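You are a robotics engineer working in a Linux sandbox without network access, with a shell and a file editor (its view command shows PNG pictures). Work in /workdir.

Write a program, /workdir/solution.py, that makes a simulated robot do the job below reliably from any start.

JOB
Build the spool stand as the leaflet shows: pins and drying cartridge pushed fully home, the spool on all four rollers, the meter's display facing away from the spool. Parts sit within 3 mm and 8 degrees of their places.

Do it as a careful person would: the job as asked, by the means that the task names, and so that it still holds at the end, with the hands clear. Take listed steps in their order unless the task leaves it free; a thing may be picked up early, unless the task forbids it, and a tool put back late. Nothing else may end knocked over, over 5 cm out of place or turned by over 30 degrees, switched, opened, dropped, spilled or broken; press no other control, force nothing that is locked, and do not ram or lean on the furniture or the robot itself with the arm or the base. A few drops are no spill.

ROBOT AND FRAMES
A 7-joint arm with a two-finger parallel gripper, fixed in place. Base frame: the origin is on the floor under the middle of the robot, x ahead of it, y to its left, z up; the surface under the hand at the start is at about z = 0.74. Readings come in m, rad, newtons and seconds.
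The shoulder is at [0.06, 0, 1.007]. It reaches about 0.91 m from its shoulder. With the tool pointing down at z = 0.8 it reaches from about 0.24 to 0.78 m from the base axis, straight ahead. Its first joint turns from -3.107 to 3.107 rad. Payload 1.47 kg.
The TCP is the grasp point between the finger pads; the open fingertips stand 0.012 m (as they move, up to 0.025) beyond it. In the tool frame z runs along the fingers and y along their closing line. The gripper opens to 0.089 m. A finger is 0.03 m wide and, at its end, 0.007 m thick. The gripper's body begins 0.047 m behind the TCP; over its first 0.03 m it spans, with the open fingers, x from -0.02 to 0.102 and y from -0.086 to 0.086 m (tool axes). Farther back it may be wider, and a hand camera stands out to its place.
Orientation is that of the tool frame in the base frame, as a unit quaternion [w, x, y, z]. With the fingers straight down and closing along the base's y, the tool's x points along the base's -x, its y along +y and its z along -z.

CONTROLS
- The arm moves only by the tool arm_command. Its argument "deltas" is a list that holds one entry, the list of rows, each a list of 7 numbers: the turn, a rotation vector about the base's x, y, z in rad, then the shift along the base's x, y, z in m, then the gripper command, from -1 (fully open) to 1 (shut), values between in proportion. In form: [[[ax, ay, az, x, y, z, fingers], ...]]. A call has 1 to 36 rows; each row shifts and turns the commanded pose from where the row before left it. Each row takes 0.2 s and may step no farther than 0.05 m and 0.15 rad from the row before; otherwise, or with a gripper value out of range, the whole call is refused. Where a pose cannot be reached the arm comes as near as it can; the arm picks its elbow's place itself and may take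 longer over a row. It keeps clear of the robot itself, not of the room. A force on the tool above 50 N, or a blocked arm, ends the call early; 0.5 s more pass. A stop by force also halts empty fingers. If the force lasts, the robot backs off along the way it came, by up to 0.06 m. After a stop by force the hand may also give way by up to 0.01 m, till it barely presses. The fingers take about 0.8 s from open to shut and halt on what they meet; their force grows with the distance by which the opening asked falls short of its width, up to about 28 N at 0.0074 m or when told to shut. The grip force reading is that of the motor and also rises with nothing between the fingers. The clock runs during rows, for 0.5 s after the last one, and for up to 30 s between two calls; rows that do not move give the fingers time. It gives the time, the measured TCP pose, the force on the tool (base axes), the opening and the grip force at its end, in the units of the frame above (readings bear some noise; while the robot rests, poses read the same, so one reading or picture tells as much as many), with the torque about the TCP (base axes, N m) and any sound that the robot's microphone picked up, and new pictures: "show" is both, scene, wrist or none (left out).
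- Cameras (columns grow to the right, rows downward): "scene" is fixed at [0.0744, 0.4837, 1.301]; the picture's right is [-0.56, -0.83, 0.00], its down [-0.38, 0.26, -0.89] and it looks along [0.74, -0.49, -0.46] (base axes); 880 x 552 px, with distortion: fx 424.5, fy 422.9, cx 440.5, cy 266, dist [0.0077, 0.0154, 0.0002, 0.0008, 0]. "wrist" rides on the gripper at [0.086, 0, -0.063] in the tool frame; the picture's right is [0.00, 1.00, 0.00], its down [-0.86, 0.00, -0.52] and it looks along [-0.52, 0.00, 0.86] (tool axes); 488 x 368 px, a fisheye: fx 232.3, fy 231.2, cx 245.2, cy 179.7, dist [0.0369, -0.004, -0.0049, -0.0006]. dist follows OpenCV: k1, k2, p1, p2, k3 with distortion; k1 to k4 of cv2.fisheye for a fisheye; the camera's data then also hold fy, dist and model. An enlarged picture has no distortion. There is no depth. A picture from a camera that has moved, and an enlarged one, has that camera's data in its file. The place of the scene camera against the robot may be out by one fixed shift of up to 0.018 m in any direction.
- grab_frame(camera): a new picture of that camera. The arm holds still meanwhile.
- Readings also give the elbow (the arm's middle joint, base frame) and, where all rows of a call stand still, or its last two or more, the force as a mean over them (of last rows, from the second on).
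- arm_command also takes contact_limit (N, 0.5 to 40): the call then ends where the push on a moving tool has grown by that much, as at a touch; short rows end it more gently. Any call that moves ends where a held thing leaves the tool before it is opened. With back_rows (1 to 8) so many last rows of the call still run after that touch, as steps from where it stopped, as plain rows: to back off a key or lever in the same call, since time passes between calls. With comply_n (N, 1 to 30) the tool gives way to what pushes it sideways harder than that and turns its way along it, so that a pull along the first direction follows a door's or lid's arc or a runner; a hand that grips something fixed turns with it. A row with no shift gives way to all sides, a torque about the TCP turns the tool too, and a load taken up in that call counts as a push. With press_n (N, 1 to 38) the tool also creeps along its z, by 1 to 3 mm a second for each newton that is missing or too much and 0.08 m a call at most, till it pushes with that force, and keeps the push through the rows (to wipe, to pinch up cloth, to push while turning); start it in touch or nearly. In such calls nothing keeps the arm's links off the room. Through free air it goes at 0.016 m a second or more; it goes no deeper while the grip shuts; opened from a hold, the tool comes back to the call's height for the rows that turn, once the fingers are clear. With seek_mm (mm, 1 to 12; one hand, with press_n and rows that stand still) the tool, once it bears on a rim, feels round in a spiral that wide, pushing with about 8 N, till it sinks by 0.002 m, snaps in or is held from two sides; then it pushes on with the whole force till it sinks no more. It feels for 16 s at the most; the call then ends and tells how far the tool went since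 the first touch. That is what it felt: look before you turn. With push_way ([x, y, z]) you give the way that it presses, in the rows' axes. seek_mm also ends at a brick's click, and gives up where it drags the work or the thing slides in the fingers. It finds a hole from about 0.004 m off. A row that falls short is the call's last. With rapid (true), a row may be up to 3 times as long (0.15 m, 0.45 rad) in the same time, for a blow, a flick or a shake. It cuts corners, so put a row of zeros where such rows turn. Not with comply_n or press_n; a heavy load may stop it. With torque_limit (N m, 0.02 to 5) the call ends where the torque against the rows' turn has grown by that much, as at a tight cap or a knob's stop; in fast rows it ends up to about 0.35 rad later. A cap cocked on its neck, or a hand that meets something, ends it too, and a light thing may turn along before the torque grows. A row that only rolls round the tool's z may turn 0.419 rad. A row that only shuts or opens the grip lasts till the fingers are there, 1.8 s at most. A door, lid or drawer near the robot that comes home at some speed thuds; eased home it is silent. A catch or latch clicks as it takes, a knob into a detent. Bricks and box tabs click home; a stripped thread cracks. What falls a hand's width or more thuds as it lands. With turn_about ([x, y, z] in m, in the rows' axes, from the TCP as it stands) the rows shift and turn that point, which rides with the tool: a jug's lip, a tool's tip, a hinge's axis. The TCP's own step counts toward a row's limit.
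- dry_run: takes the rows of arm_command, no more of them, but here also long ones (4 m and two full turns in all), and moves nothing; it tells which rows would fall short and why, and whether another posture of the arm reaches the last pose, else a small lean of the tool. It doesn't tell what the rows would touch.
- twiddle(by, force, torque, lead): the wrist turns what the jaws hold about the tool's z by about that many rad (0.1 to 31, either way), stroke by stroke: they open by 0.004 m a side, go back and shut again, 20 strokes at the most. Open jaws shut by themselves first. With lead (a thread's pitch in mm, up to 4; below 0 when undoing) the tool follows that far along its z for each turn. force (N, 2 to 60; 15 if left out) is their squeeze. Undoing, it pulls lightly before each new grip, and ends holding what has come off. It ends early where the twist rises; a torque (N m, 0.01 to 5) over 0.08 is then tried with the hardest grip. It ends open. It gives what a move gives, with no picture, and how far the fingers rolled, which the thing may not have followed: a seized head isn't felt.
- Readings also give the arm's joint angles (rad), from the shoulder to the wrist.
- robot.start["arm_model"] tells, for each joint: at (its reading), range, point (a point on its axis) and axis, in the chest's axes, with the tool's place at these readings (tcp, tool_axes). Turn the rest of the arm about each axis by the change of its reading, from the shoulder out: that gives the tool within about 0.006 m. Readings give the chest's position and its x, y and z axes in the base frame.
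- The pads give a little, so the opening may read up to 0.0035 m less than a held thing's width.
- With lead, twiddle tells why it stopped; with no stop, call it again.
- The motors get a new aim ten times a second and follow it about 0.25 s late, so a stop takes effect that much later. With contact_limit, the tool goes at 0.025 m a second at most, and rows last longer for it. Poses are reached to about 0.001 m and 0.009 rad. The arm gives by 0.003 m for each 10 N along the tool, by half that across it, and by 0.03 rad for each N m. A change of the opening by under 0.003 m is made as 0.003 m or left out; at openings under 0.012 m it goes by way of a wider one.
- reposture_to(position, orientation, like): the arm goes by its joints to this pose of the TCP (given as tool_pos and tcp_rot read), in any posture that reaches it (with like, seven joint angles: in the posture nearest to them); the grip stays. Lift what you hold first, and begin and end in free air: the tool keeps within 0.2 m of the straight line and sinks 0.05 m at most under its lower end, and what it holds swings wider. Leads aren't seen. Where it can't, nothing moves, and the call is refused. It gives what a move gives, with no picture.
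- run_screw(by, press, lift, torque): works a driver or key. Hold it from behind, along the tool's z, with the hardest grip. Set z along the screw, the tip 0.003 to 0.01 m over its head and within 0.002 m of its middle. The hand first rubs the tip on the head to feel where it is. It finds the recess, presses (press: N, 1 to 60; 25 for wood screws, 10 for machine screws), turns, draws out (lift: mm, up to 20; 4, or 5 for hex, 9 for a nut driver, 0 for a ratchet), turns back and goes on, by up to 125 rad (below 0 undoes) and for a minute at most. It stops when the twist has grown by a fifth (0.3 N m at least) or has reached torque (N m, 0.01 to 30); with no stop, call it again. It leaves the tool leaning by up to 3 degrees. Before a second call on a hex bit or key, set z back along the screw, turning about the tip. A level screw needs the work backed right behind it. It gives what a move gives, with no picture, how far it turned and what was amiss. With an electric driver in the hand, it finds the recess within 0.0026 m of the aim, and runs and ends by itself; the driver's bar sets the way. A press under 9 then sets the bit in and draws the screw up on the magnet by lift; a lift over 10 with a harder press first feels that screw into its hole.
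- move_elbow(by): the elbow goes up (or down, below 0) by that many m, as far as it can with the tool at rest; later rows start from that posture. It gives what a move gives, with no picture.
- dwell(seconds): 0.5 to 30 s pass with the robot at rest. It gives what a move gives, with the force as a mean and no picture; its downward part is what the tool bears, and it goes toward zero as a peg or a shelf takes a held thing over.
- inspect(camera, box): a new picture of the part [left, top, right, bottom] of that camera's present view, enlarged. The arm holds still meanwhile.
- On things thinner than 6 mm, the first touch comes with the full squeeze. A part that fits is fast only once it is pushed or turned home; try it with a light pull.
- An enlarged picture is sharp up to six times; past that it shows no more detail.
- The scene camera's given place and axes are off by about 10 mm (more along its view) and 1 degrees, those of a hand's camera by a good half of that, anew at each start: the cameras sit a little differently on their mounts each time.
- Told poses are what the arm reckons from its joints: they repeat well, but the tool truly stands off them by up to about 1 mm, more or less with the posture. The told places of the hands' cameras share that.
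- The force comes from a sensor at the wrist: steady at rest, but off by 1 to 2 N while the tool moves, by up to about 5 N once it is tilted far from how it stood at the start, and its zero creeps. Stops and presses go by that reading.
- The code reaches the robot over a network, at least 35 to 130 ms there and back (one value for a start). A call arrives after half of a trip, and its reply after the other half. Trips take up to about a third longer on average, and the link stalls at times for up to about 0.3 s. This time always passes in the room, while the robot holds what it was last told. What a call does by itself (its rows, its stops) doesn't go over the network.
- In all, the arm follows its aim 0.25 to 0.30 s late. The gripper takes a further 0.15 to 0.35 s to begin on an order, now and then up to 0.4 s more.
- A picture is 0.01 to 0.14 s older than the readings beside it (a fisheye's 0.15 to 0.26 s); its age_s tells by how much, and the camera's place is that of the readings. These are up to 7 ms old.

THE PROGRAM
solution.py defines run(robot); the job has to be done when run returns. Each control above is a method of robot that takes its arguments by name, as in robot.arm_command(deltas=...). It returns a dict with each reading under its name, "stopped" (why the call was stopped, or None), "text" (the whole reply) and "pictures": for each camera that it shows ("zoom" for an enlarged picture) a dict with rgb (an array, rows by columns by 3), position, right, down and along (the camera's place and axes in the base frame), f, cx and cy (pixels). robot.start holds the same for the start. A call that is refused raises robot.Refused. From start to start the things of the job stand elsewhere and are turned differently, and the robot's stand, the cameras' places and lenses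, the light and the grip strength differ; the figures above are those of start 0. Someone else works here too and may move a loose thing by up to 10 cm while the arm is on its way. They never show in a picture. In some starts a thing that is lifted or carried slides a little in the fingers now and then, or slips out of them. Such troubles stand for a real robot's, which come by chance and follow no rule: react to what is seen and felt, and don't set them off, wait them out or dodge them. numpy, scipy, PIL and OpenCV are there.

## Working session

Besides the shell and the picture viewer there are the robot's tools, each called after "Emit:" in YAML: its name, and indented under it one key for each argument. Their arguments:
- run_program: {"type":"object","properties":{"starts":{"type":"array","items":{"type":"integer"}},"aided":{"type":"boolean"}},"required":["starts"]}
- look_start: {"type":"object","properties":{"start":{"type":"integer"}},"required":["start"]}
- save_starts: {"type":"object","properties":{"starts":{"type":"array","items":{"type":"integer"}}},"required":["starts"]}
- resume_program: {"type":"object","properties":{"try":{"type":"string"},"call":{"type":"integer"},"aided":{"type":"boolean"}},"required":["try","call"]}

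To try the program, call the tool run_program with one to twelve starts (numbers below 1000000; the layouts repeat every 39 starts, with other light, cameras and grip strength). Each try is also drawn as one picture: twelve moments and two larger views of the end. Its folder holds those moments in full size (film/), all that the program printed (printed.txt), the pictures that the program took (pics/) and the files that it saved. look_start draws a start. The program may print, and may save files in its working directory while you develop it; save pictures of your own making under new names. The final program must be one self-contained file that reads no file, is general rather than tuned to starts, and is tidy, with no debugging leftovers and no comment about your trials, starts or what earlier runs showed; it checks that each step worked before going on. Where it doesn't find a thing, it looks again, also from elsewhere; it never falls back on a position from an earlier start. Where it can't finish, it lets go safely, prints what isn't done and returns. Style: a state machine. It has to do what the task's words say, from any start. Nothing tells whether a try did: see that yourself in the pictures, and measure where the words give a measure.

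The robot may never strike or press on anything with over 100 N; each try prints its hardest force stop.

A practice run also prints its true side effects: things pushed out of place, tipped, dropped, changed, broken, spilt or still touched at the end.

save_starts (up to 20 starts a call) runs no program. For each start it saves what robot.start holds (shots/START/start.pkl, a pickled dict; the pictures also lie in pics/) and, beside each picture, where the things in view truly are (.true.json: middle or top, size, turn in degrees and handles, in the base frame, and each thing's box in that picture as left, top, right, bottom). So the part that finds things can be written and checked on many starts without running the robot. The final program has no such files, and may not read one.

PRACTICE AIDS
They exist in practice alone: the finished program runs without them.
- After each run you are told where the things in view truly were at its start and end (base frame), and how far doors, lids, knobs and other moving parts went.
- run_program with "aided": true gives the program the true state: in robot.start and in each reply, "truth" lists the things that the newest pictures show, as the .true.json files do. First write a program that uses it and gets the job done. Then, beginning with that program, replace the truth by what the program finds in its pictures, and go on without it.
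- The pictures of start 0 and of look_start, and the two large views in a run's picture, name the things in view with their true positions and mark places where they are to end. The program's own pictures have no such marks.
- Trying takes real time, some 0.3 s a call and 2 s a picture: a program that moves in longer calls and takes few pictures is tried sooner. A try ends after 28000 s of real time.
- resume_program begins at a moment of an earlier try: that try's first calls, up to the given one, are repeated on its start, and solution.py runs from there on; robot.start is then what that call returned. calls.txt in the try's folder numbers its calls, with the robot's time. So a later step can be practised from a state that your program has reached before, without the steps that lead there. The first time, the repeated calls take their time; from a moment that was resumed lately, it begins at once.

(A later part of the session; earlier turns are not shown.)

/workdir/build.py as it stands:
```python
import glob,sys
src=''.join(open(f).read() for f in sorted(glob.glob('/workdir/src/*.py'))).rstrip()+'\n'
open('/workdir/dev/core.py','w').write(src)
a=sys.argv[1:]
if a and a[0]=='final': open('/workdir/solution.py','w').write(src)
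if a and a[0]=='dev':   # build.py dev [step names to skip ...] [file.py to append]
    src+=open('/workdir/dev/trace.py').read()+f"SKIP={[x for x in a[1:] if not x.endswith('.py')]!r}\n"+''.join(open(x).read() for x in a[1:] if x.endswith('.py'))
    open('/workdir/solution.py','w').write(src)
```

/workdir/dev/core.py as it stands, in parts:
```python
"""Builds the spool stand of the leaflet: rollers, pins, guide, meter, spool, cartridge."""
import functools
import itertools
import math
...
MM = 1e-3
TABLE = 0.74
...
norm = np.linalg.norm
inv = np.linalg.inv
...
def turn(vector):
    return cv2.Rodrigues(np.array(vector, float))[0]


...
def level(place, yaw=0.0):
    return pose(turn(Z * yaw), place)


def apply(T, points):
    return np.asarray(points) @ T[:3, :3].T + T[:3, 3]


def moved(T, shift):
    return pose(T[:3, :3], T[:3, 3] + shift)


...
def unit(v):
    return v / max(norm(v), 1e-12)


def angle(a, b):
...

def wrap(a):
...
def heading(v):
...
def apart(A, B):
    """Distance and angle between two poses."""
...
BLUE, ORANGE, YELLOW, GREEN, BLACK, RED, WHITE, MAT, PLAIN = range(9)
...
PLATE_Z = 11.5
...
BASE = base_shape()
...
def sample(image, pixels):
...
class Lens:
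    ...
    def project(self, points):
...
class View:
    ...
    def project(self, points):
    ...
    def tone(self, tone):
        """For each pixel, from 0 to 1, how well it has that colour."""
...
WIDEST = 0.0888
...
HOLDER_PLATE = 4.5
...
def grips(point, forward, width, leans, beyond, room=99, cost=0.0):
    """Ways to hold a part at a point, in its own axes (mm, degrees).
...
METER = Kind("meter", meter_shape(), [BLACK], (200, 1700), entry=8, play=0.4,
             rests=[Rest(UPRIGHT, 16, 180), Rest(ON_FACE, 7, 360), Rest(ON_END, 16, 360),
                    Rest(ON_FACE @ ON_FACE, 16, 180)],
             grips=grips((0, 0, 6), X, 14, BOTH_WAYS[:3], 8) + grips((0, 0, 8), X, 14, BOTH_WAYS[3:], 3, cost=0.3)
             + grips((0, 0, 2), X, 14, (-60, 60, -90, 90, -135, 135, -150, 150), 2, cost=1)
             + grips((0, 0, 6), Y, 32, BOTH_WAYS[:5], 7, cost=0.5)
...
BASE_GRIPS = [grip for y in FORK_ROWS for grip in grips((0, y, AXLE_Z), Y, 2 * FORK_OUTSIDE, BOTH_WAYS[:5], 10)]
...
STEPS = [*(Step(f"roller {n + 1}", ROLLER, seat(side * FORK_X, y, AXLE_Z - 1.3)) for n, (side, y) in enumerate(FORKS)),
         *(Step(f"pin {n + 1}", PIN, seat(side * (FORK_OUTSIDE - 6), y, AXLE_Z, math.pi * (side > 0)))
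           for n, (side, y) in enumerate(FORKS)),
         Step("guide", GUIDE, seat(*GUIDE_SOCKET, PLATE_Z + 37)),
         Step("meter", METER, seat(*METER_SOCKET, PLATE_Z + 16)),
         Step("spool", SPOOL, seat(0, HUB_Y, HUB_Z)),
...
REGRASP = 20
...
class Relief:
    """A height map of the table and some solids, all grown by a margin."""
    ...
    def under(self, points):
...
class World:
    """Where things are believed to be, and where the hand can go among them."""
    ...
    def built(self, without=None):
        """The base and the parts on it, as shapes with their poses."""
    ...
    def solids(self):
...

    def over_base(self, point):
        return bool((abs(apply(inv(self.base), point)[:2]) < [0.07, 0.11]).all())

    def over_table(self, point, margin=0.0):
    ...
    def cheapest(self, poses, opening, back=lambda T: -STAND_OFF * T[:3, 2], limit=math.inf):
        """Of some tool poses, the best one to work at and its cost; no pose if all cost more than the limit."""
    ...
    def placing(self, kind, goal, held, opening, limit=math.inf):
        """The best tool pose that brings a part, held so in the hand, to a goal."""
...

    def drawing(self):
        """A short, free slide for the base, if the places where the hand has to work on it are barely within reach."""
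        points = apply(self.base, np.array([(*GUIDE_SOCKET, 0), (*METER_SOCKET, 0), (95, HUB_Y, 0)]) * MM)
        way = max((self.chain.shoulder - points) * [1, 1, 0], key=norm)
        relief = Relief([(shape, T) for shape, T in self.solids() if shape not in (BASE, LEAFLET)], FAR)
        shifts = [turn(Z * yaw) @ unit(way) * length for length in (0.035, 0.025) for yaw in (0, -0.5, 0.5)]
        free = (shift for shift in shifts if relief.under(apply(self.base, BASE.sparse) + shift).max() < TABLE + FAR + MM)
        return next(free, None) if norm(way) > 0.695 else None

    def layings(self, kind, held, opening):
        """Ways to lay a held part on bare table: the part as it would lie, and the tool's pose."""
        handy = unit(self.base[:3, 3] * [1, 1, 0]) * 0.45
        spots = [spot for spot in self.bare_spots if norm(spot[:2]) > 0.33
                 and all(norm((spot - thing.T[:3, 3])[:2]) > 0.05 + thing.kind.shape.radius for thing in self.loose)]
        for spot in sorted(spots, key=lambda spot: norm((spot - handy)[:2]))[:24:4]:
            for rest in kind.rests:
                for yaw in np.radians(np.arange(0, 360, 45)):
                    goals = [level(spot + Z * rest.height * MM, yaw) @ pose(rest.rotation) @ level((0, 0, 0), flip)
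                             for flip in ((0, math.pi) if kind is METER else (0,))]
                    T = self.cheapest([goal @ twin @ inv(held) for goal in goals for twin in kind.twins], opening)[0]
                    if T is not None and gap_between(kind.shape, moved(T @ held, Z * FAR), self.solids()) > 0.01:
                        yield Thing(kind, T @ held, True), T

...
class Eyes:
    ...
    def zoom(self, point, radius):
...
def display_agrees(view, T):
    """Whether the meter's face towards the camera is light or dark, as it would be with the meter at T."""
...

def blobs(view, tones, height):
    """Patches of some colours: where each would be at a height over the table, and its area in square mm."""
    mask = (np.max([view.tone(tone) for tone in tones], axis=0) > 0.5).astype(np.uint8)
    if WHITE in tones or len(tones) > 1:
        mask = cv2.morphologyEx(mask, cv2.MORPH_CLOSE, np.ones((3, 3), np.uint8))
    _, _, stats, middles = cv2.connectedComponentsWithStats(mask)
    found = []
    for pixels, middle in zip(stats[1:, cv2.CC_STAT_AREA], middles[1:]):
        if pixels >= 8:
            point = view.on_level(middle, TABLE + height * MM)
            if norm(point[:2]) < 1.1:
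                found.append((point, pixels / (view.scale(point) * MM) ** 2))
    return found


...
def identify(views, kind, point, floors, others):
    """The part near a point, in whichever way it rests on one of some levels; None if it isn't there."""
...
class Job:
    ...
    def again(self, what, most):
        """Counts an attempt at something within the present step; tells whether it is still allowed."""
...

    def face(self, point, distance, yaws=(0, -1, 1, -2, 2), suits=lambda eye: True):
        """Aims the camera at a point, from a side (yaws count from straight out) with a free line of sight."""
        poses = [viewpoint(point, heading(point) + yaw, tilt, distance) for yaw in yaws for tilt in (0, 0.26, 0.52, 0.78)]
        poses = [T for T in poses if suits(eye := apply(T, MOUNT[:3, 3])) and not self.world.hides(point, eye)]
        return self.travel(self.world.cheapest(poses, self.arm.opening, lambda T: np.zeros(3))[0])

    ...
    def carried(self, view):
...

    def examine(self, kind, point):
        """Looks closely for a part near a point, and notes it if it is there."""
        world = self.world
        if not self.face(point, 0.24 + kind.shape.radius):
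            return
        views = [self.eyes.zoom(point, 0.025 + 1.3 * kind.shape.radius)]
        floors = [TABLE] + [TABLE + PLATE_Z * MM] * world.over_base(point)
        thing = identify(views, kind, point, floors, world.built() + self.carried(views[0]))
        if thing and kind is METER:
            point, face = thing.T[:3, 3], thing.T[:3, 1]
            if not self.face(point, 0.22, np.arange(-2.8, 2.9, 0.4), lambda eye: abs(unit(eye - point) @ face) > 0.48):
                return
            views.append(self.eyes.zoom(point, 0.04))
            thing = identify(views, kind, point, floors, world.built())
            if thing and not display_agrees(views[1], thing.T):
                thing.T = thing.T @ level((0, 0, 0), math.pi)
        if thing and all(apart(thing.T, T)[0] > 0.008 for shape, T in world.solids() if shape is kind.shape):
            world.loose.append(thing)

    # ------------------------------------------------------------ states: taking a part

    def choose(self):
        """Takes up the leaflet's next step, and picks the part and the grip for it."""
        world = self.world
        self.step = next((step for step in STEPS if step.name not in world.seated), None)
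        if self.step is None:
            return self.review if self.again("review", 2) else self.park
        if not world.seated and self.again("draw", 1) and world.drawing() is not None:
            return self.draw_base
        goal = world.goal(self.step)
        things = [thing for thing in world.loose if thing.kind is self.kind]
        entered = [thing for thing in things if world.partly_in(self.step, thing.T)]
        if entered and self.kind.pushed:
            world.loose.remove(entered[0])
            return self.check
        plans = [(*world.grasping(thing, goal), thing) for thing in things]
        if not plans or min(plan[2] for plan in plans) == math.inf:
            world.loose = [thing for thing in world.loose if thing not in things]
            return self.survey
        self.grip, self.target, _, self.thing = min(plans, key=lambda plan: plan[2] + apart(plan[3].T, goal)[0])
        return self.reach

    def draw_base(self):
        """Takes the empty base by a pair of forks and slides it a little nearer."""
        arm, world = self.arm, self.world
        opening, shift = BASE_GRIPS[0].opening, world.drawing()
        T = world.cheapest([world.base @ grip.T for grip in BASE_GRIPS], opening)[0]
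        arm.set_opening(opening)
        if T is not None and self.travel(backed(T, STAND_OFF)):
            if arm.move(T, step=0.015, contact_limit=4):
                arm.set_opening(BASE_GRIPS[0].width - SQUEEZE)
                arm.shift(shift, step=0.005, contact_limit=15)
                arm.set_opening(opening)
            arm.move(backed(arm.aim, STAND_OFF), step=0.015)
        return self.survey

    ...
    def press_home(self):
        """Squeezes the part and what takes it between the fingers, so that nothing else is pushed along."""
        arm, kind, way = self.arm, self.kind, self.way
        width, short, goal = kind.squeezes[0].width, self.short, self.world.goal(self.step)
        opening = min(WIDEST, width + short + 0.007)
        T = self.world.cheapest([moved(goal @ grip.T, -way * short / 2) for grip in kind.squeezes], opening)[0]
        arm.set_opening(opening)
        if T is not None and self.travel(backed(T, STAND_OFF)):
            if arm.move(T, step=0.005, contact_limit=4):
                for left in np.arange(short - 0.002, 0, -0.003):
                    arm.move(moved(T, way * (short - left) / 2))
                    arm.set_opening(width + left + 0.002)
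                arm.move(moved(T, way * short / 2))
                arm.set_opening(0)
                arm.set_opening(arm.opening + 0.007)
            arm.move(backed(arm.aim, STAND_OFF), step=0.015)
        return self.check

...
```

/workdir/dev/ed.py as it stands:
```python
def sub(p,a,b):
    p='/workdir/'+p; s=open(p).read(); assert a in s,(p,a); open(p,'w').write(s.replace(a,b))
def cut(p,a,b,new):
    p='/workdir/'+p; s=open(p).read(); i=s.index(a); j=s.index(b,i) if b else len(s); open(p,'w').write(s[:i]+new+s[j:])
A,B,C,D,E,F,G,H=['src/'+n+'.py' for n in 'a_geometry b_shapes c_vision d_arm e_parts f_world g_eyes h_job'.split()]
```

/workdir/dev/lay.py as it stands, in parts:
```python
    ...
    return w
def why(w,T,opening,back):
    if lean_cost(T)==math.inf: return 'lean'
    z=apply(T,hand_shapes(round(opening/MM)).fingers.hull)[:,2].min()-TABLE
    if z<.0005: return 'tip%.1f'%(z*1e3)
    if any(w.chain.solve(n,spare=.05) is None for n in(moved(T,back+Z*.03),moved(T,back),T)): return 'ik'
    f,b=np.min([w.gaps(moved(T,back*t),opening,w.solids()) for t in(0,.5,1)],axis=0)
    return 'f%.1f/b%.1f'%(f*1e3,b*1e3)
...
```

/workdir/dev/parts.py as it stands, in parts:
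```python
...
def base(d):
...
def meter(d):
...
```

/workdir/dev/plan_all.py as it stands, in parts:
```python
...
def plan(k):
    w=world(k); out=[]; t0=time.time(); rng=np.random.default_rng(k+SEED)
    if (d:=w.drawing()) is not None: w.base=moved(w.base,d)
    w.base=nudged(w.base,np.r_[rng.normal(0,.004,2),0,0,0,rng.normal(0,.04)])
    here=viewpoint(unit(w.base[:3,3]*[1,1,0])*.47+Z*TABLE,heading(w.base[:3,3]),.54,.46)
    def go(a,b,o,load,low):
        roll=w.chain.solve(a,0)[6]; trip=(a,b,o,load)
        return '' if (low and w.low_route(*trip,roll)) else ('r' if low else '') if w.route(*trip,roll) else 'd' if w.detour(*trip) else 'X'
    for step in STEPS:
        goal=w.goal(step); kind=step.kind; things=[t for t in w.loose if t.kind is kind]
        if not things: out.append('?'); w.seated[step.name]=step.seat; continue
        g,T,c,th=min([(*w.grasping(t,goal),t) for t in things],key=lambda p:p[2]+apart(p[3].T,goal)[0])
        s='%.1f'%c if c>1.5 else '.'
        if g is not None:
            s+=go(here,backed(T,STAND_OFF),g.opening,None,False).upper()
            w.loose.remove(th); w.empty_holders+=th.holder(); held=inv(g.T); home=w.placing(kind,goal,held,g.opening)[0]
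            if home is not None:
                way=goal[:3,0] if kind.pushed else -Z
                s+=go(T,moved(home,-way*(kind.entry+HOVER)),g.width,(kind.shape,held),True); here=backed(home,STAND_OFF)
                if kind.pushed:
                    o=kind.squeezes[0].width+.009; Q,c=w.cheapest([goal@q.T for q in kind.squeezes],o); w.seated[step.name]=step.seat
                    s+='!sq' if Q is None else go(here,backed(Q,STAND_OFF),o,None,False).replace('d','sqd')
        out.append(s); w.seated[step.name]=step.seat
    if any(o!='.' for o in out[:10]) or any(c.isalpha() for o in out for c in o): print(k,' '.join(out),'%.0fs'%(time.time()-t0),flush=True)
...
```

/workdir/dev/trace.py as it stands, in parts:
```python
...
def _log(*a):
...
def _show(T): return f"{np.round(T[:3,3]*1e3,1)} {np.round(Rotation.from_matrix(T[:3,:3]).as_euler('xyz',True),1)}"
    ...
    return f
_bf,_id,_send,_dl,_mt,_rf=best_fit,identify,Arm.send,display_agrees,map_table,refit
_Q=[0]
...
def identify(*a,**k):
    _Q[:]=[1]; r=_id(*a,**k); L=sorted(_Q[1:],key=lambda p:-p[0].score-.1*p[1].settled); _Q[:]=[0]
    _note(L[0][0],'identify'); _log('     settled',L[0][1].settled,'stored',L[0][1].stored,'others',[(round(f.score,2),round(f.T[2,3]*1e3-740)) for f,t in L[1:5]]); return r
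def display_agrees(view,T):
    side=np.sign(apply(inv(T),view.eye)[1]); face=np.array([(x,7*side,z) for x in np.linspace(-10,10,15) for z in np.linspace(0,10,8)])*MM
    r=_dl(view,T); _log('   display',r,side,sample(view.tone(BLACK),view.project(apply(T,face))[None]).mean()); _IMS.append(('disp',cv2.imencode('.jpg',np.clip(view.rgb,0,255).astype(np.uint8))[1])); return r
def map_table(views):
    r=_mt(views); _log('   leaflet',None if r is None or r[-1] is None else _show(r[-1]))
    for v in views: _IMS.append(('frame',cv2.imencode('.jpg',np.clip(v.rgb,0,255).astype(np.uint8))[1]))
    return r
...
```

View /workdir/dev/a.png

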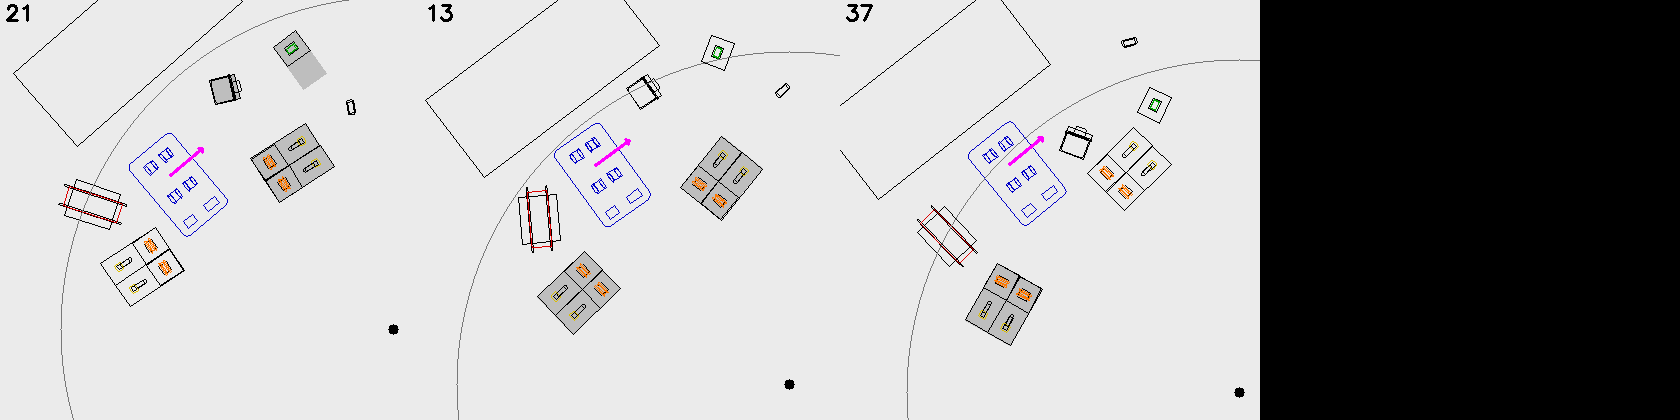

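```bash
cd /workdir; PYTHONPATH=dev python3 - <<'E'
from ed import *
cut(F,'    def drawing(self','    def layings(self','''    def squeezing(self, step, short):
        """The best tool pose to squeeze home a part that is so short of its seat, the cost, and the opening to come with."""
        goal, squeezes = self.goal(step), step.kind.squeezes
        opening = min(WIDEST, squeezes[0].width + short + 0.007)
        return *self.cheapest([moved(goal @ grip.T, -goal[:3, 0] * short / 2) for grip in squeezes], opening), opening

    def hardship(self, shift):
        """The mean cost of all the work on the base, if it were shifted so, give or take a little."""
        trial, total = copy.copy(self), 0.0
        for error in (X, Y, -X, -Y):
            trial.base, trial.seated, trial.loose = moved(self.base, shift + 0.007 * error), {}, self.loose
            for step in STEPS:
                kind, least = step.kind, REGRASP
                trial.loose = [thing for thing in trial.loose if thing.kind is not kind]
                for grip in kind.grips[:12]:
                    cost = trial.placing(kind, trial.goal(step), inv(grip.T), grip.opening, least - grip.cost)[1]
                    least = min(least, cost + grip.cost)
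                total += least + (min(trial.squeezing(step, 0.002)[1], 5) if kind.pushed else 0)
                trial.seated[step.name] = step.seat
        return total / 4

    def drawing(self):
        """A short, free slide for the empty base, if it stands barely within reach or too close to something."""
        best, least = None, self.hardship(np.zeros(3)) - 2
        relief = Relief([(shape, T) for shape, T in self.solids() if shape is not BASE], 0.015)
        for yaw in (0, -0.7, 0.7, -1.4, 1.4):
            shift = turn(Z * yaw) @ unit(self.base[:3, 3] * [-1, -1, 0]) * 0.035
            if least > 3 and relief.under(apply(self.base, BASE.sparse) + shift).max() < TABLE + 0.016:
                if (cost := self.hardship(shift)) < least:
                    best, least = shift, cost
        return best

''')
sub(A,"import functools\n","import copy\nimport functools\n")
sub(H,'''        arm, kind, way = self.arm, self.kind, self.way
        width, short, goal = kind.squeezes[0].width, self.short, self.world.goal(self.step)
        opening = min(WIDEST, width + short + 0.007)
        T = self.world.cheapest([moved(goal @ grip.T, -way * short / 2) for grip in kind.squeezes], opening)[0]
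''','''        arm, way, width, short = self.arm, self.way, self.kind.squeezes[0].width, self.short
        T, _, opening = self.world.squeezing(self.step, short)
''')
sub(H,'''        if not world.seated and self.again("draw", 1) and world.drawing() is not None:
''','''        if not world.seated and self.again("draw", 1):
''')
sub(H,'''        """Takes the empty base by a pair of forks and slides it a little nearer."""
        arm, world = self.arm, self.world
        opening, shift = BASE_GRIPS[0].opening, world.drawing()
''','''        """If that eases the work, takes the empty base by a pair of forks and slides it a little."""
        arm, world = self.arm, self.world
        opening, shift = BASE_GRIPS[0].opening, world.drawing()
        if shift is None:
            return self.choose
''')
E
python3 build.py dev; cd dev; cat > t17.py <<'E'
from lay import *
import time
def f(k):
    w=world(k); t0=time.time(); h=w.hardship(np.zeros(3)); d=w.drawing()
    if h>4.2 or d is not None: print(k,'%.1f'%h,None if d is None else ('%.0f'%math.degrees(wrap(heading(d)-heading(-w.base[:3,3]))),'%.1f'%w.hardship(d)),'%.0fs'%(time.time()-t0),flush=True)
    return d
if __name__=='__main__':
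    from multiprocessing import Pool
    pickle.dump(Pool(2).map(f,range(39),1),open('draws.pkl','wb'))
E
OMP_NUM_THREADS=1 timeout 570 python3 t17.py
```

```text
2 12.0 ('0', '2.0') 17s
4 12.5 ('0', '2.1') 13s
5 17.1 ('40', '3.1') 20s
14 26.5 ('0', '1.8') 11s
13 12.9 ('40', '2.5') 35s
21 12.7 ('0', '2.2') 18s
25 7.2 ('0', '1.8') 18s
28 8.5 None 8s
33 9.2 ('0', '2.2') 14s
37 21.4 ('0', '7.8') 27s
```

```bash
cd /workdir; PYTHONPATH=dev python3 - <<'E'
from ed import *
sub(F,'''        for yaw in (0, -0.7, 0.7, -1.4, 1.4):
            shift = turn(Z * yaw) @ unit(self.base[:3, 3] * [-1, -1, 0]) * 0.035
''','''        for length, yaw in itertools.product((0.03, 0.045, 0.015), (0, -0.7, 0.7, -1.4, 1.4)):
            shift = turn(Z * yaw) @ unit(self.base[:3, 3] * [-1, -1, 0]) * length
''')
sub(F,"if shape is not BASE], 0.015)","if shape is not BASE], 0.01)")
sub(F,"< TABLE + 0.016:","< TABLE + 0.011:")
sub(F,"self.hardship(np.zeros(3)) - 2\n","self.hardship(np.zeros(3)) - 1.5\n")
sub(F,"if least > 3 and relief","if least > 3.5 and relief")
E
python3 build.py dev; cd dev; OMP_NUM_THREADS=1 timeout 570 python3 t17.py; python3 - <<'E'
s=open('lay.py').read()
s=s.replace("(d:=w.drawing())","(d:=DRAWS[k])").replace("def why(","DRAWS=pickle.load(open('/workdir/dev/draws.pkl','rb'))\ndef why(")
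open('lay.py','w').write(s)
s=open('plan_all.py').read().replace("(d:=w.drawing())","(d:=DRAWS[k])"); open('plan_all.py','w').write(s)
E
```

```text
2 12.0 ('0', '2.0') 17s
4 12.5 ('0', '2.2') 14s
5 17.1 ('0', '3.1') 17s
14 26.5 ('0', '1.8') 11s
13 12.9 ('40', '2.6') 37s
21 12.7 ('0', '2.3') 21s
25 7.2 ('0', '1.8') 18s
28 8.5 ('40', '2.7') 16s
33 9.2 ('0', '2.4') 15s
37 21.4 ('0', '1.9') 43s
```

```bash
cd /workdir/dev; for s in 100 200; do OMP_NUM_THREADS=1 timeout 280 python3 plan_all.py "range(39)" $s; echo; done
```

```text
8 . . . . . . . . 2.0 . . . 6s
19 . . . . . . . . . 4.1 . . 7s
22 . . . . . . . . . . . 1.8d 7s
36 . . . . . . . . . 25.6 . 2.3 5s
37 . . . . . . . . . 4.0 . . 6s

8 . . . . . . . . 2.0 . . . 5s
19 . . . . . . . . . 4.1 . . 6s
36 . . . . . . . . . 25.6 . 2.3 5s
37 . . . . . . . . . 4.0 . . 6s
```

```bash
cd /workdir; PYTHONPATH=dev python3 - <<'E'
from ed import *
cut(H,'    def examine(self','    # ------------------------------------------------------------ states: taking','''    def examine(self, kind, point):
        """Looks closely for a part near a point, from a second side too unless it is in its holder, and notes it."""
        world, views, thing = self.world, [], None

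        def look(yaws, suits):
            if not self.face(point, 0.22 + kind.shape.radius, yaws, suits):
                return thing
            views.append(self.eyes.zoom(point, 0.025 + 1.3 * kind.shape.radius))
            return identify(views, kind, point, world.floors(point), world.built() + self.carried(views[-1]))

        thing = look(FIVE_SIDES, lambda eye: True)
        if thing and kind is METER:
            point, face = thing.T[:3, 3], thing.T[:3, 1]
            thing = look(ALL_SIDES, lambda eye: abs(unit(eye - point) @ face) > 0.48 and differs(eye, views[0], point))
            if thing and not display_agrees(views, thing.T):
                thing.T = thing.T @ level((0, 0, 0), math.pi)
        elif views and not (thing and thing.stored):
            thing = look(ALL_SIDES, lambda eye: differs(eye, views[0], point))
        if thing and all(apart(thing.T, T)[0] > 0.008 for shape, T in world.solids() if shape is kind.shape):
            world.loose.append(thing)

''')
E
grep -n "display" runs/02[3-7]*/trace.txt | cut -c1-100
```

```text
runs/023_start2/trace.txt:71:   display True 1.0 1.0
runs/023_start7/trace.txt:70:   display False -1.0 1.0
runs/024_start0/trace.txt:70:   display False 1.0 0.26056936
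runs/024_start14/trace.txt:74:   display True -1.0 0.15995343
runs/024_start32/trace.txt:71:   display False -1.0 1.0
runs/024_start5/trace.txt:72:   display True -1.0 0.15792742
runs/025_start0/trace.txt:70:   display False 1.0 0.26359642
runs/026_start39/trace.txt:70:   display False 1.0 0.23353718
runs/027_start0/trace.txt:70:   display False 1.0 0.25298917
runs/027_start14/trace.txt:73:   display True -1.0 0.17119883
runs/027_start22/trace.txt:72:   display False 1.0 0.20037794
runs/027_start5/trace.txt:72:   display True -1.0 0.1550779
```

```bash
cd /workdir; PYTHONPATH=dev python3 - <<'E'
from ed import *
cut(H,'    def examine(self','    # ------------------------------------------------------------ states: taking','''    def examine(self, kind, point):
        """Looks closely for a part near a point, from a second side too unless it is in its holder, and notes it."""
        world, views, thing = self.world, [], None

        def suits(eye):
            if thing and kind is METER:
                return facing(eye, thing.T) > 0.48
            return all(angle(eye - point, view.eye - point) > 0.5 for view in views)

        while len(views) < 2 and not (thing and thing.stored) and self.face(point, 0.22 + kind.shape.radius, suits=suits):
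            views.append(self.eyes.zoom(point, 0.025 + 1.3 * kind.shape.radius))
            thing = identify(views, kind, point, world.floors(point), world.built() + self.carried(views[-1]))
        if thing and all(apart(thing.T, T)[0] > 0.008 for shape, T in world.solids() if shape is kind.shape):
            if kind is not METER or settle_display(views, thing):
                world.loose.append(thing)

''')
sub(H,"def face(self, point, distance, yaws=(0, -1, 1, -2, 2), suits","def face(self, point, distance, yaws=np.arange(-2.8, 2.9, 0.4), suits")
cut(G,'def display_agrees','def blobs','''def facing(eye, T):
    """How squarely an eye sees the front or the back of the meter at T."""
    return abs(unit(apply(inv(T), eye))[1])


def settle_display(views, meter):
    """Turns the meter's pose round if its light display is on the other face; tells whether that can be seen."""
    view = max(views, key=lambda view: facing(view.eye, meter.T))
    side = np.sign(apply(inv(meter.T), view.eye)[1])
    face = np.array([(x, 7 * side, z) for x in np.linspace(-10, 10, 15) for z in np.linspace(0, 10, 8)]) * MM
    dark = sample(view.tone(BLACK), view.project(apply(meter.T, face))[None]).mean()
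    if (dark < 0.65) != (side < 0):
        meter.T = meter.T @ level((0, 0, 0), math.pi)
    return facing(view.eye, meter.T) > 0.35


''')
sub(F,'''    def over_base(self, point):
        return bool((abs(apply(inv(self.base), point)[:2]) < [0.07, 0.11]).all())
''','''    def floors(self, point):
        """The heights of what a part near a point may be lying on."""
        on_base = bool((abs(apply(inv(self.base), point)[:2]) < [0.07, 0.11]).all())
        on_holder = any(norm((T[:3, 3] - point)[:2]) < 0.09 for _, T in self.empty_holders)
        return TABLE + np.array([0] + [PLATE_Z] * on_base + [HOLDER_PLATE] * on_holder) * MM
''')
s=open('dev/trace.py').read()
a=s.index('def display_agrees'); b=s.index('def map_table')
s=s[:a]+'''def settle_display(views,m):
    r=_dl(views,m); view=max(views,key=lambda v:facing(v.eye,m.T)); T=m.T
    side=np.sign(apply(inv(T),view.eye)[1]); face=np.array([(x,7*side,z) for x in np.linspace(-10,10,15) for z in np.linspace(0,10,8)])*MM
    _log('   display',r,side,facing(view.eye,T),sample(view.tone(BLACK),view.project(apply(T,face))[None]).mean(),_show(T)); _IMS.append(('disp',cv2.imencode('.jpg',np.clip(view.rgb,0,255).astype(np.uint8))[1])); return r
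_dt=World.detour
def _detour(self,*a):
    r=_dt(self,*a); _log('   detour',r and len(r)); return r
World.detour=_detour
'''+s[b:]
s=s.replace('display_agrees,map_table','settle_display,map_table').replace("[(round(f.score,2),","[(round(float(f.score),2),")
open('dev/trace.py','w').write(s)
E
grep -n "over_base" src/*; python3 build.py dev
```

```text
(no output)
```

Emit:
run_program:
  starts: [36,22,37,21,19,33]

```text
start 36: the program ran to its end; ended at 913 s after 435 calls; force stops 0; side effects: none; picture: runs/028_start36/film.png
truly, at the start (base frame, m): roller stand base middle [0.527, 0.385, 0.766], turned 139.0 degrees; orange roller middle [0.358, 0.497, 0.764], turned 80.0 degrees; yellow axle pin middle [0.29, 0.51, 0.764], turned 169.0 degrees; orange roller middle [0.368, 0.552, 0.764], turned 80.0 degrees; yellow axle pin middle [0.3, 0.565, 0.764], turned 169.0 degrees; orange roller middle [0.528, 0.21, 0.764], turned 47.0 degrees; yellow axle pin middle [0.579, 0.163, 0.764], turned 137.0 degrees; orange roller middle [0.566, 0.251, 0.764], turned 47.0 degrees; yellow axle pin middle [0.617, 0.204, 0.764], turned 137.0 degrees; small red spool middle [0.505, 0.6, 0.828], turned -80.0 degrees; white drying cartridge middle [0.724, 0.421, 0.776], turned 146.0 degrees; green filament guide middle [0.708, 0.126, 0.782], turned -22.0 degrees; damp meter middle [0.636, 0.13, 0.756], turned -55.0 degrees; roller holder middle [0.577, 0.203, 0.751], turned -43.0 degrees; guide holder middle [0.697, 0.098, 0.746], turned -22.0 degrees; cartridge rest middle [0.72, 0.423, 0.748], turned -34.0 degrees
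truly, at the end (base frame, m): roller stand base middle [0.533, 0.391, 0.766], turned 138.0 degrees; orange roller middle [0.504, 0.329, 0.783], turned 51.0 degrees; yellow axle pin middle [0.523, 0.42, 0.784], turned -132.0 degrees; orange roller middle [0.474, 0.355, 0.783], turned 46.0 degrees; yellow axle pin middle [0.469, 0.36, 0.784], turned -132.0 degrees; orange roller middle [0.528, 0.415, 0.783], turned 48.0 degrees; yellow axle pin middle [0.563, 0.384, 0.784], turned 48.0 degrees; orange roller middle [0.558, 0.389, 0.783], turned 49.0 degrees; yellow axle pin middle [0.51, 0.324, 0.784], turned 49.0 degrees; small red spool middle [0.517, 0.372, 0.855], turned -131.0 degrees; white drying cartridge middle [0.64, 0.304, 0.768], turned 92.0 degrees; green filament guide middle [0.607, 0.428, 0.789], turned -42.0 degrees; damp meter middle [0.563, 0.467, 0.768], turned 138.0 degrees; roller holder middle [0.578, 0.204, 0.751], turned -42.0 degrees; guide holder middle [0.697, 0.098, 0.746], turned -22.0 degrees; cartridge rest middle [0.72, 0.423, 0.748], turned -34.0 degrees
Fitted: roller 1, 0.3 mm and 0.2 degrees off.
Fitted: roller 2, 0.3 mm and 0.2 degrees off.
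Fitted: roller 3, 0.5 mm and 0.2 degrees off.
Fitted: roller 4, 0.2 mm and 0.2 degrees off.
Fitted: pin 1, 0.0 mm and 0.2 degrees off.
Fitted: pin 2, 0.1 mm and 0.1 degrees off.
Fitted: pin 3, 0.0 mm and 0.2 degrees off.
Fitted: pin 4, 0.1 mm and 0.1 degrees off.
Fitted: guide, 0.8 mm and 0.2 degrees off.
Fitted: meter, 0.2 mm and 0.2 degrees off.
Fitted: spool, 2.5 mm and 0.2 degrees off.
Not done: cartridge.

start 22: the program ran to its end; ended at 777 s after 395 calls; force stops 0; side effects: none; picture: runs/028_start22/film.png
truly, at the start (base frame, m): roller stand base middle [0.437, 0.509, 0.766], turned 79.0 degrees; orange roller middle [0.168, 0.514, 0.764], turned 36.0 degrees; yellow axle pin middle [0.128, 0.57, 0.764], turned 125.0 degrees; orange roller middle [0.214, 0.546, 0.764], turned 36.0 degrees; yellow axle pin middle [0.174, 0.602, 0.764], turned 125.0 degrees; orange roller middle [0.459, 0.257, 0.764], turned 43.0 degrees; yellow axle pin middle [0.506, 0.207, 0.764], turned 133.0 degrees; orange roller middle [0.5, 0.296, 0.764], turned 43.0 degrees; yellow axle pin middle [0.547, 0.245, 0.764], turned 133.0 degrees; small red spool middle [0.328, 0.729, 0.828], turned -25.0 degrees; white drying cartridge middle [0.601, 0.329, 0.776], turned 131.0 degrees; green filament guide middle [0.708, 0.304, 0.782], turned -10.0 degrees; damp meter middle [0.667, 0.301, 0.756], turned -80.0 degrees; roller holder middle [0.507, 0.247, 0.751], turned -47.0 degrees; cartridge rest middle [0.598, 0.332, 0.748], turned -49.0 degrees; roller holder middle [0.168, 0.563, 0.751], turned -55.0 degrees
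truly, at the end (base frame, m): roller stand base middle [0.438, 0.509, 0.766], turned 79.0 degrees; orange roller middle [0.37, 0.5, 0.783], turned -10.0 degrees; yellow axle pin middle [0.379, 0.548, 0.784], turned -11.0 degrees; orange roller middle [0.456, 0.526, 0.783], turned -10.0 degrees; orange roller middle [0.378, 0.541, 0.783], turned 13.0 degrees; yellow axle pin middle [0.369, 0.494, 0.784], turned -11.0 degrees; orange roller middle [0.449, 0.485, 0.783], turned -10.0 degrees; yellow axle pin middle [0.447, 0.479, 0.784], turned 169.0 degrees; small red spool middle [0.413, 0.512, 0.855], turned 169.0 degrees; white drying cartridge middle [0.415, 0.524, 0.855], turned -11.0 degrees; green filament guide middle [0.508, 0.465, 0.789], turned 79.0 degrees; damp meter middle [0.519, 0.522, 0.768], turned 79.0 degrees; roller holder middle [0.507, 0.248, 0.751], turned -46.0 degrees
Fitted: roller 1, 0.3 mm and 0.0 degrees off.
Fitted: roller 2, 0.1 mm and 0.1 degrees off.
Fitted: roller 3, 0.2 mm and 0.1 degrees off.
Fitted: roller 4, 0.5 mm and 0.1 degrees off.
Fitted: pin 1, 0.1 mm and 0.1 degrees off.
Fitted: pin 2, 0.0 mm and 0.1 degrees off.
Fitted: pin 3, 0.0 mm and 0.1 degrees off.
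Fitted: pin 4, 0.1 mm and 0.2 degrees off.
Fitted: guide, 0.7 mm and 0.2 degrees off.
Fitted: meter, 0.3 mm and 0.2 degrees off.
Fitted: spool, 0.5 mm and 0.2 degrees off.
Fitted: cartridge, 0.6 mm and 0.3 degrees off.
Not done: pin 2, cartridge.

start 37: the program ran to its end; ended at 1012 s after 360 calls; force stops 0; side effects: none; picture: runs/028_start37/film.png
truly, at the start (base frame, m): roller stand base middle [0.529, 0.476, 0.766], turned -51.0 degrees; orange roller middle [0.269, 0.461, 0.764], turned 61.0 degrees; yellow axle pin middle [0.209, 0.495, 0.764], turned 150.0 degrees; orange roller middle [0.297, 0.509, 0.764], turned 61.0 degrees; yellow axle pin middle [0.237, 0.543, 0.764], turned 150.0 degrees; orange roller middle [0.49, 0.244, 0.764], turned 45.0 degrees; yellow axle pin middle [0.539, 0.195, 0.764], turned 135.0 degrees; orange roller middle [0.53, 0.284, 0.764], turned 45.0 degrees; yellow axle pin middle [0.579, 0.235, 0.764], turned 135.0 degrees; small red spool middle [0.394, 0.626, 0.828], turned -46.0 degrees; white drying cartridge middle [0.598, 0.348, 0.776], turned 160.0 degrees; green filament guide middle [0.675, 0.181, 0.782], turned -25.0 degrees; damp meter middle [0.81, 0.235, 0.756], turned -75.0 degrees; roller holder middle [0.248, 0.505, 0.751], turned -30.0 degrees
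truly, at the end (base frame, m): roller stand base middle [0.504, 0.411, 0.766], turned -53.0 degrees; orange roller middle [0.504, 0.386, 0.783], turned -143.0 degrees; yellow axle pin middle [0.4, 0.49, 0.748], turned 90.0 degrees; orange roller middle [0.544, 0.466, 0.783], turned -143.0 degrees; yellow axle pin middle [0.539, 0.472, 0.784], turned 38.0 degrees; orange roller middle [0.568, 0.434, 0.783], turned -143.0 degrees; yellow axle pin middle [0.508, 0.38, 0.784], turned 37.0 degrees; orange roller middle [0.48, 0.418, 0.783], turned 37.0 degrees; yellow axle pin middle [0.476, 0.423, 0.784], turned 36.0 degrees; small red spool middle [0.394, 0.626, 0.828], turned -46.0 degrees; white drying cartridge middle [0.598, 0.348, 0.776], turned 160.0 degrees; green filament guide middle [0.675, 0.181, 0.782], turned -25.0 degrees; damp meter middle [0.81, 0.235, 0.756], turned -75.0 degrees; spool chock middle [0.394, 0.626, 0.756], turned -44.0 degrees; roller holder middle [0.248, 0.504, 0.751], turned -29.0 degrees; cartridge rest middle [0.594, 0.35, 0.748], turned -20.0 degrees
Fitted: roller 1, 0.3 mm and 0.1 degrees off.
Fitted: roller 2, 0.4 mm and 0.0 degrees off.
Fitted: roller 3, 0.4 mm and 0.1 degrees off.
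Fitted: roller 4, 0.6 mm and 0.1 degrees off.
Fitted: pin 1, 0.1 mm and 0.3 degrees off.
Fitted: pin 2, 0.0 mm and 0.1 degrees off.
Fitted: pin 3, 0.1 mm and 0.3 degrees off.
Not done: pin 4, guide, meter, spool, cartridge.

start 21: the program ran to its end; ended at 689 s after 178 calls; force stops 0; side effects: ss roller right1 is still touched; picture: runs/028_start21/film.png
truly, at the start (base frame, m): roller stand base middle [0.37, 0.461, 0.766], turned -50.0 degrees; orange roller middle [0.192, 0.489, 0.764], turned 34.0 degrees; yellow axle pin middle [0.154, 0.546, 0.764], turned 124.0 degrees; orange roller middle [0.239, 0.52, 0.764], turned 34.0 degrees; yellow axle pin middle [0.2, 0.577, 0.764], turned 124.0 degrees; orange roller middle [0.371, 0.234, 0.764], turned 33.0 degrees; yellow axle pin middle [0.409, 0.176, 0.764], turned 123.0 degrees; orange roller middle [0.418, 0.265, 0.764], turned 33.0 degrees; yellow axle pin middle [0.456, 0.207, 0.764], turned 123.0 degrees; small red spool middle [0.327, 0.644, 0.828], turned -18.0 degrees; white drying cartridge middle [0.575, 0.357, 0.776], turned 103.0 degrees; green filament guide middle [0.661, 0.218, 0.782], turned -54.0 degrees; damp meter middle [0.536, 0.091, 0.756], turned 11.0 degrees; roller holder middle [0.417, 0.216, 0.751], turned -57.0 degrees; guide holder middle [0.636, 0.2, 0.746], turned -54.0 degrees; cartridge rest middle [0.574, 0.361, 0.748], turned -77.0 degrees
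truly, at the end (base frame, m): roller stand base middle [0.354, 0.439, 0.766], turned -51.0 degrees; orange roller middle [0.192, 0.489, 0.764], turned 34.0 degrees; yellow axle pin middle [0.154, 0.546, 0.764], turned 124.0 degrees; orange roller middle [0.239, 0.52, 0.764], turned 34.0 degrees; yellow axle pin middle [0.2, 0.577, 0.764], turned 124.0 degrees; orange roller middle [0.039, 0.58, 0.755], turned 90.0 degrees; yellow axle pin middle [0.409, 0.176, 0.764], turned 57.0 degrees; orange roller middle [0.521, 0.283, 0.905], turned 0.0 degrees; yellow axle pin middle [0.456, 0.207, 0.764], turned 169.0 degrees; small red spool middle [0.327, 0.644, 0.828], turned -18.0 degrees; white drying cartridge middle [0.575, 0.357, 0.776], turned 103.0 degrees; green filament guide middle [0.661, 0.218, 0.782], turned -54.0 degrees; damp meter middle [0.536, 0.091, 0.756], turned 11.0 degrees; cartridge rest middle [0.574, 0.361, 0.748], turned -77.0 degrees; roller holder middle [0.416, 0.216, 0.751], turned -56.0 degrees; guide holder middle [0.636, 0.2, 0.746], turned -54.0 degrees
Not done: roller 1, roller 2, roller 3, roller 4, pin 1, pin 2, pin 3, pin 4, guide, meter, spool, cartridge.

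start 19: the program ran to its end; ended at 393 s after 172 calls; force stops 0; side effects: none; picture: runs/028_start19/film.png
truly, at the start (base frame, m): roller stand base middle [0.5, 0.422, 0.766], turned -82.0 degrees; orange roller middle [0.297, 0.442, 0.764], turned 54.0 degrees; yellow axle pin middle [0.241, 0.483, 0.764], turned 143.0 degrees; orange roller middle [0.33, 0.487, 0.764], turned 54.0 degrees; yellow axle pin middle [0.275, 0.528, 0.764], turned 143.0 degrees; orange roller middle [0.503, 0.151, 0.764], turned 51.0 degrees; yellow axle pin middle [0.557, 0.108, 0.764], turned 142.0 degrees; orange roller middle [0.538, 0.195, 0.764], turned 51.0 degrees; yellow axle pin middle [0.592, 0.152, 0.764], turned 142.0 degrees; small red spool middle [0.387, 0.624, 0.828], turned -32.0 degrees; white drying cartridge middle [0.616, 0.293, 0.776], turned 129.0 degrees; green filament guide middle [0.746, 0.134, 0.782], turned -49.0 degrees; damp meter middle [0.761, 0.298, 0.756], turned -36.0 degrees; roller holder middle [0.281, 0.488, 0.751], turned -37.0 degrees; roller holder middle [0.552, 0.148, 0.751], turned -38.0 degrees; cartridge rest middle [0.613, 0.297, 0.748], turned -51.0 degrees
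truly, at the end (base frame, m): roller stand base middle [0.5, 0.419, 0.766], turned -81.0 degrees; orange roller middle [0.482, 0.436, 0.783], turned -170.0 degrees; yellow axle pin middle [0.498, 0.354, 0.755], turned -75.0 degrees; orange roller middle [0.568, 0.409, 0.783], turned -171.0 degrees; yellow axle pin middle [0.481, 0.443, 0.784], turned -171.0 degrees; orange roller middle [0.561, 0.449, 0.783], turned 9.0 degrees; yellow axle pin middle [0.557, 0.109, 0.764], turned 57.0 degrees; orange roller middle [0.489, 0.396, 0.783], turned 9.0 degrees; yellow axle pin middle [0.592, 0.152, 0.764], turned 62.0 degrees; small red spool middle [0.387, 0.624, 0.828], turned -32.0 degrees; white drying cartridge middle [0.616, 0.293, 0.776], turned 129.0 degrees; green filament guide middle [0.746, 0.134, 0.782], turned -49.0 degrees; damp meter middle [0.761, 0.298, 0.756], turned -36.0 degrees; cartridge rest middle [0.613, 0.297, 0.748], turned -51.0 degrees; roller holder middle [0.552, 0.149, 0.751], turned -39.0 degrees; roller holder middle [0.281, 0.489, 0.751], turned -37.0 degrees
Fitted: roller 1, 0.2 mm and 0.3 degrees off.
Fitted: roller 2, 0.3 mm and 0.1 degrees off.
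Fitted: roller 3, 0.4 mm and 0.1 degrees off.
Fitted: roller 4, 0.2 mm and 0.1 degrees off.
Fitted: pin 1, 0.1 mm and 0.3 degrees off.
Not done: pin 2, pin 3, pin 4, guide, meter, spool, cartridge.

start 33: the program ran to its end; ended at 315 s after 116 calls; force stops 0; side effects: none; picture: runs/028_start33/film.png
truly, at the start (base frame, m): roller stand base middle [0.498, 0.512, 0.766], turned -160.0 degrees; orange roller middle [0.236, 0.541, 0.764], turned 68.0 degrees; yellow axle pin middle [0.172, 0.568, 0.764], turned 158.0 degrees; orange roller middle [0.257, 0.593, 0.764], turned 68.0 degrees; yellow axle pin middle [0.193, 0.619, 0.764], turned 158.0 degrees; orange roller middle [0.539, 0.28, 0.764], turned 35.0 degrees; yellow axle pin middle [0.579, 0.223, 0.764], turned 125.0 degrees; orange roller middle [0.585, 0.312, 0.764], turned 35.0 degrees; yellow axle pin middle [0.625, 0.255, 0.764], turned 125.0 degrees; small red spool middle [0.336, 0.693, 0.828], turned -31.0 degrees; white drying cartridge middle [0.697, 0.405, 0.776], turned 155.0 degrees; green filament guide middle [0.693, 0.154, 0.782], turned -45.0 degrees; damp meter middle [0.411, 0.331, 0.756], turned -61.0 degrees; roller holder middle [0.585, 0.263, 0.751], turned -55.0 degrees; guide holder middle [0.672, 0.133, 0.746], turned -45.0 degrees
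truly, at the end (base frame, m): roller stand base middle [0.498, 0.512, 0.766], turned -160.0 degrees; orange roller middle [0.236, 0.541, 0.764], turned 68.0 degrees; yellow axle pin middle [0.172, 0.568, 0.764], turned 158.0 degrees; orange roller middle [0.257, 0.593, 0.764], turned 68.0 degrees; yellow axle pin middle [0.193, 0.619, 0.764], turned 158.0 degrees; orange roller middle [0.539, 0.28, 0.764], turned 35.0 degrees; yellow axle pin middle [0.579, 0.223, 0.764], turned 125.0 degrees; orange roller middle [0.585, 0.312, 0.764], turned 35.0 degrees; yellow axle pin middle [0.625, 0.255, 0.764], turned 125.0 degrees; small red spool middle [0.336, 0.693, 0.828], turned -31.0 degrees; white drying cartridge middle [0.697, 0.405, 0.776], turned 155.0 degrees; green filament guide middle [0.693, 0.154, 0.782], turned -45.0 degrees; damp meter middle [0.411, 0.331, 0.756], turned -61.0 degrees; spool chock middle [0.336, 0.693, 0.756], turned -29.0 degrees; roller holder middle [0.209, 0.583, 0.751], turned -22.0 degrees
Not done: roller 1, roller 2, roller 3, roller 4, pin 1, pin 2, pin 3, pin 4, guide, meter, spool, cartridge.
```

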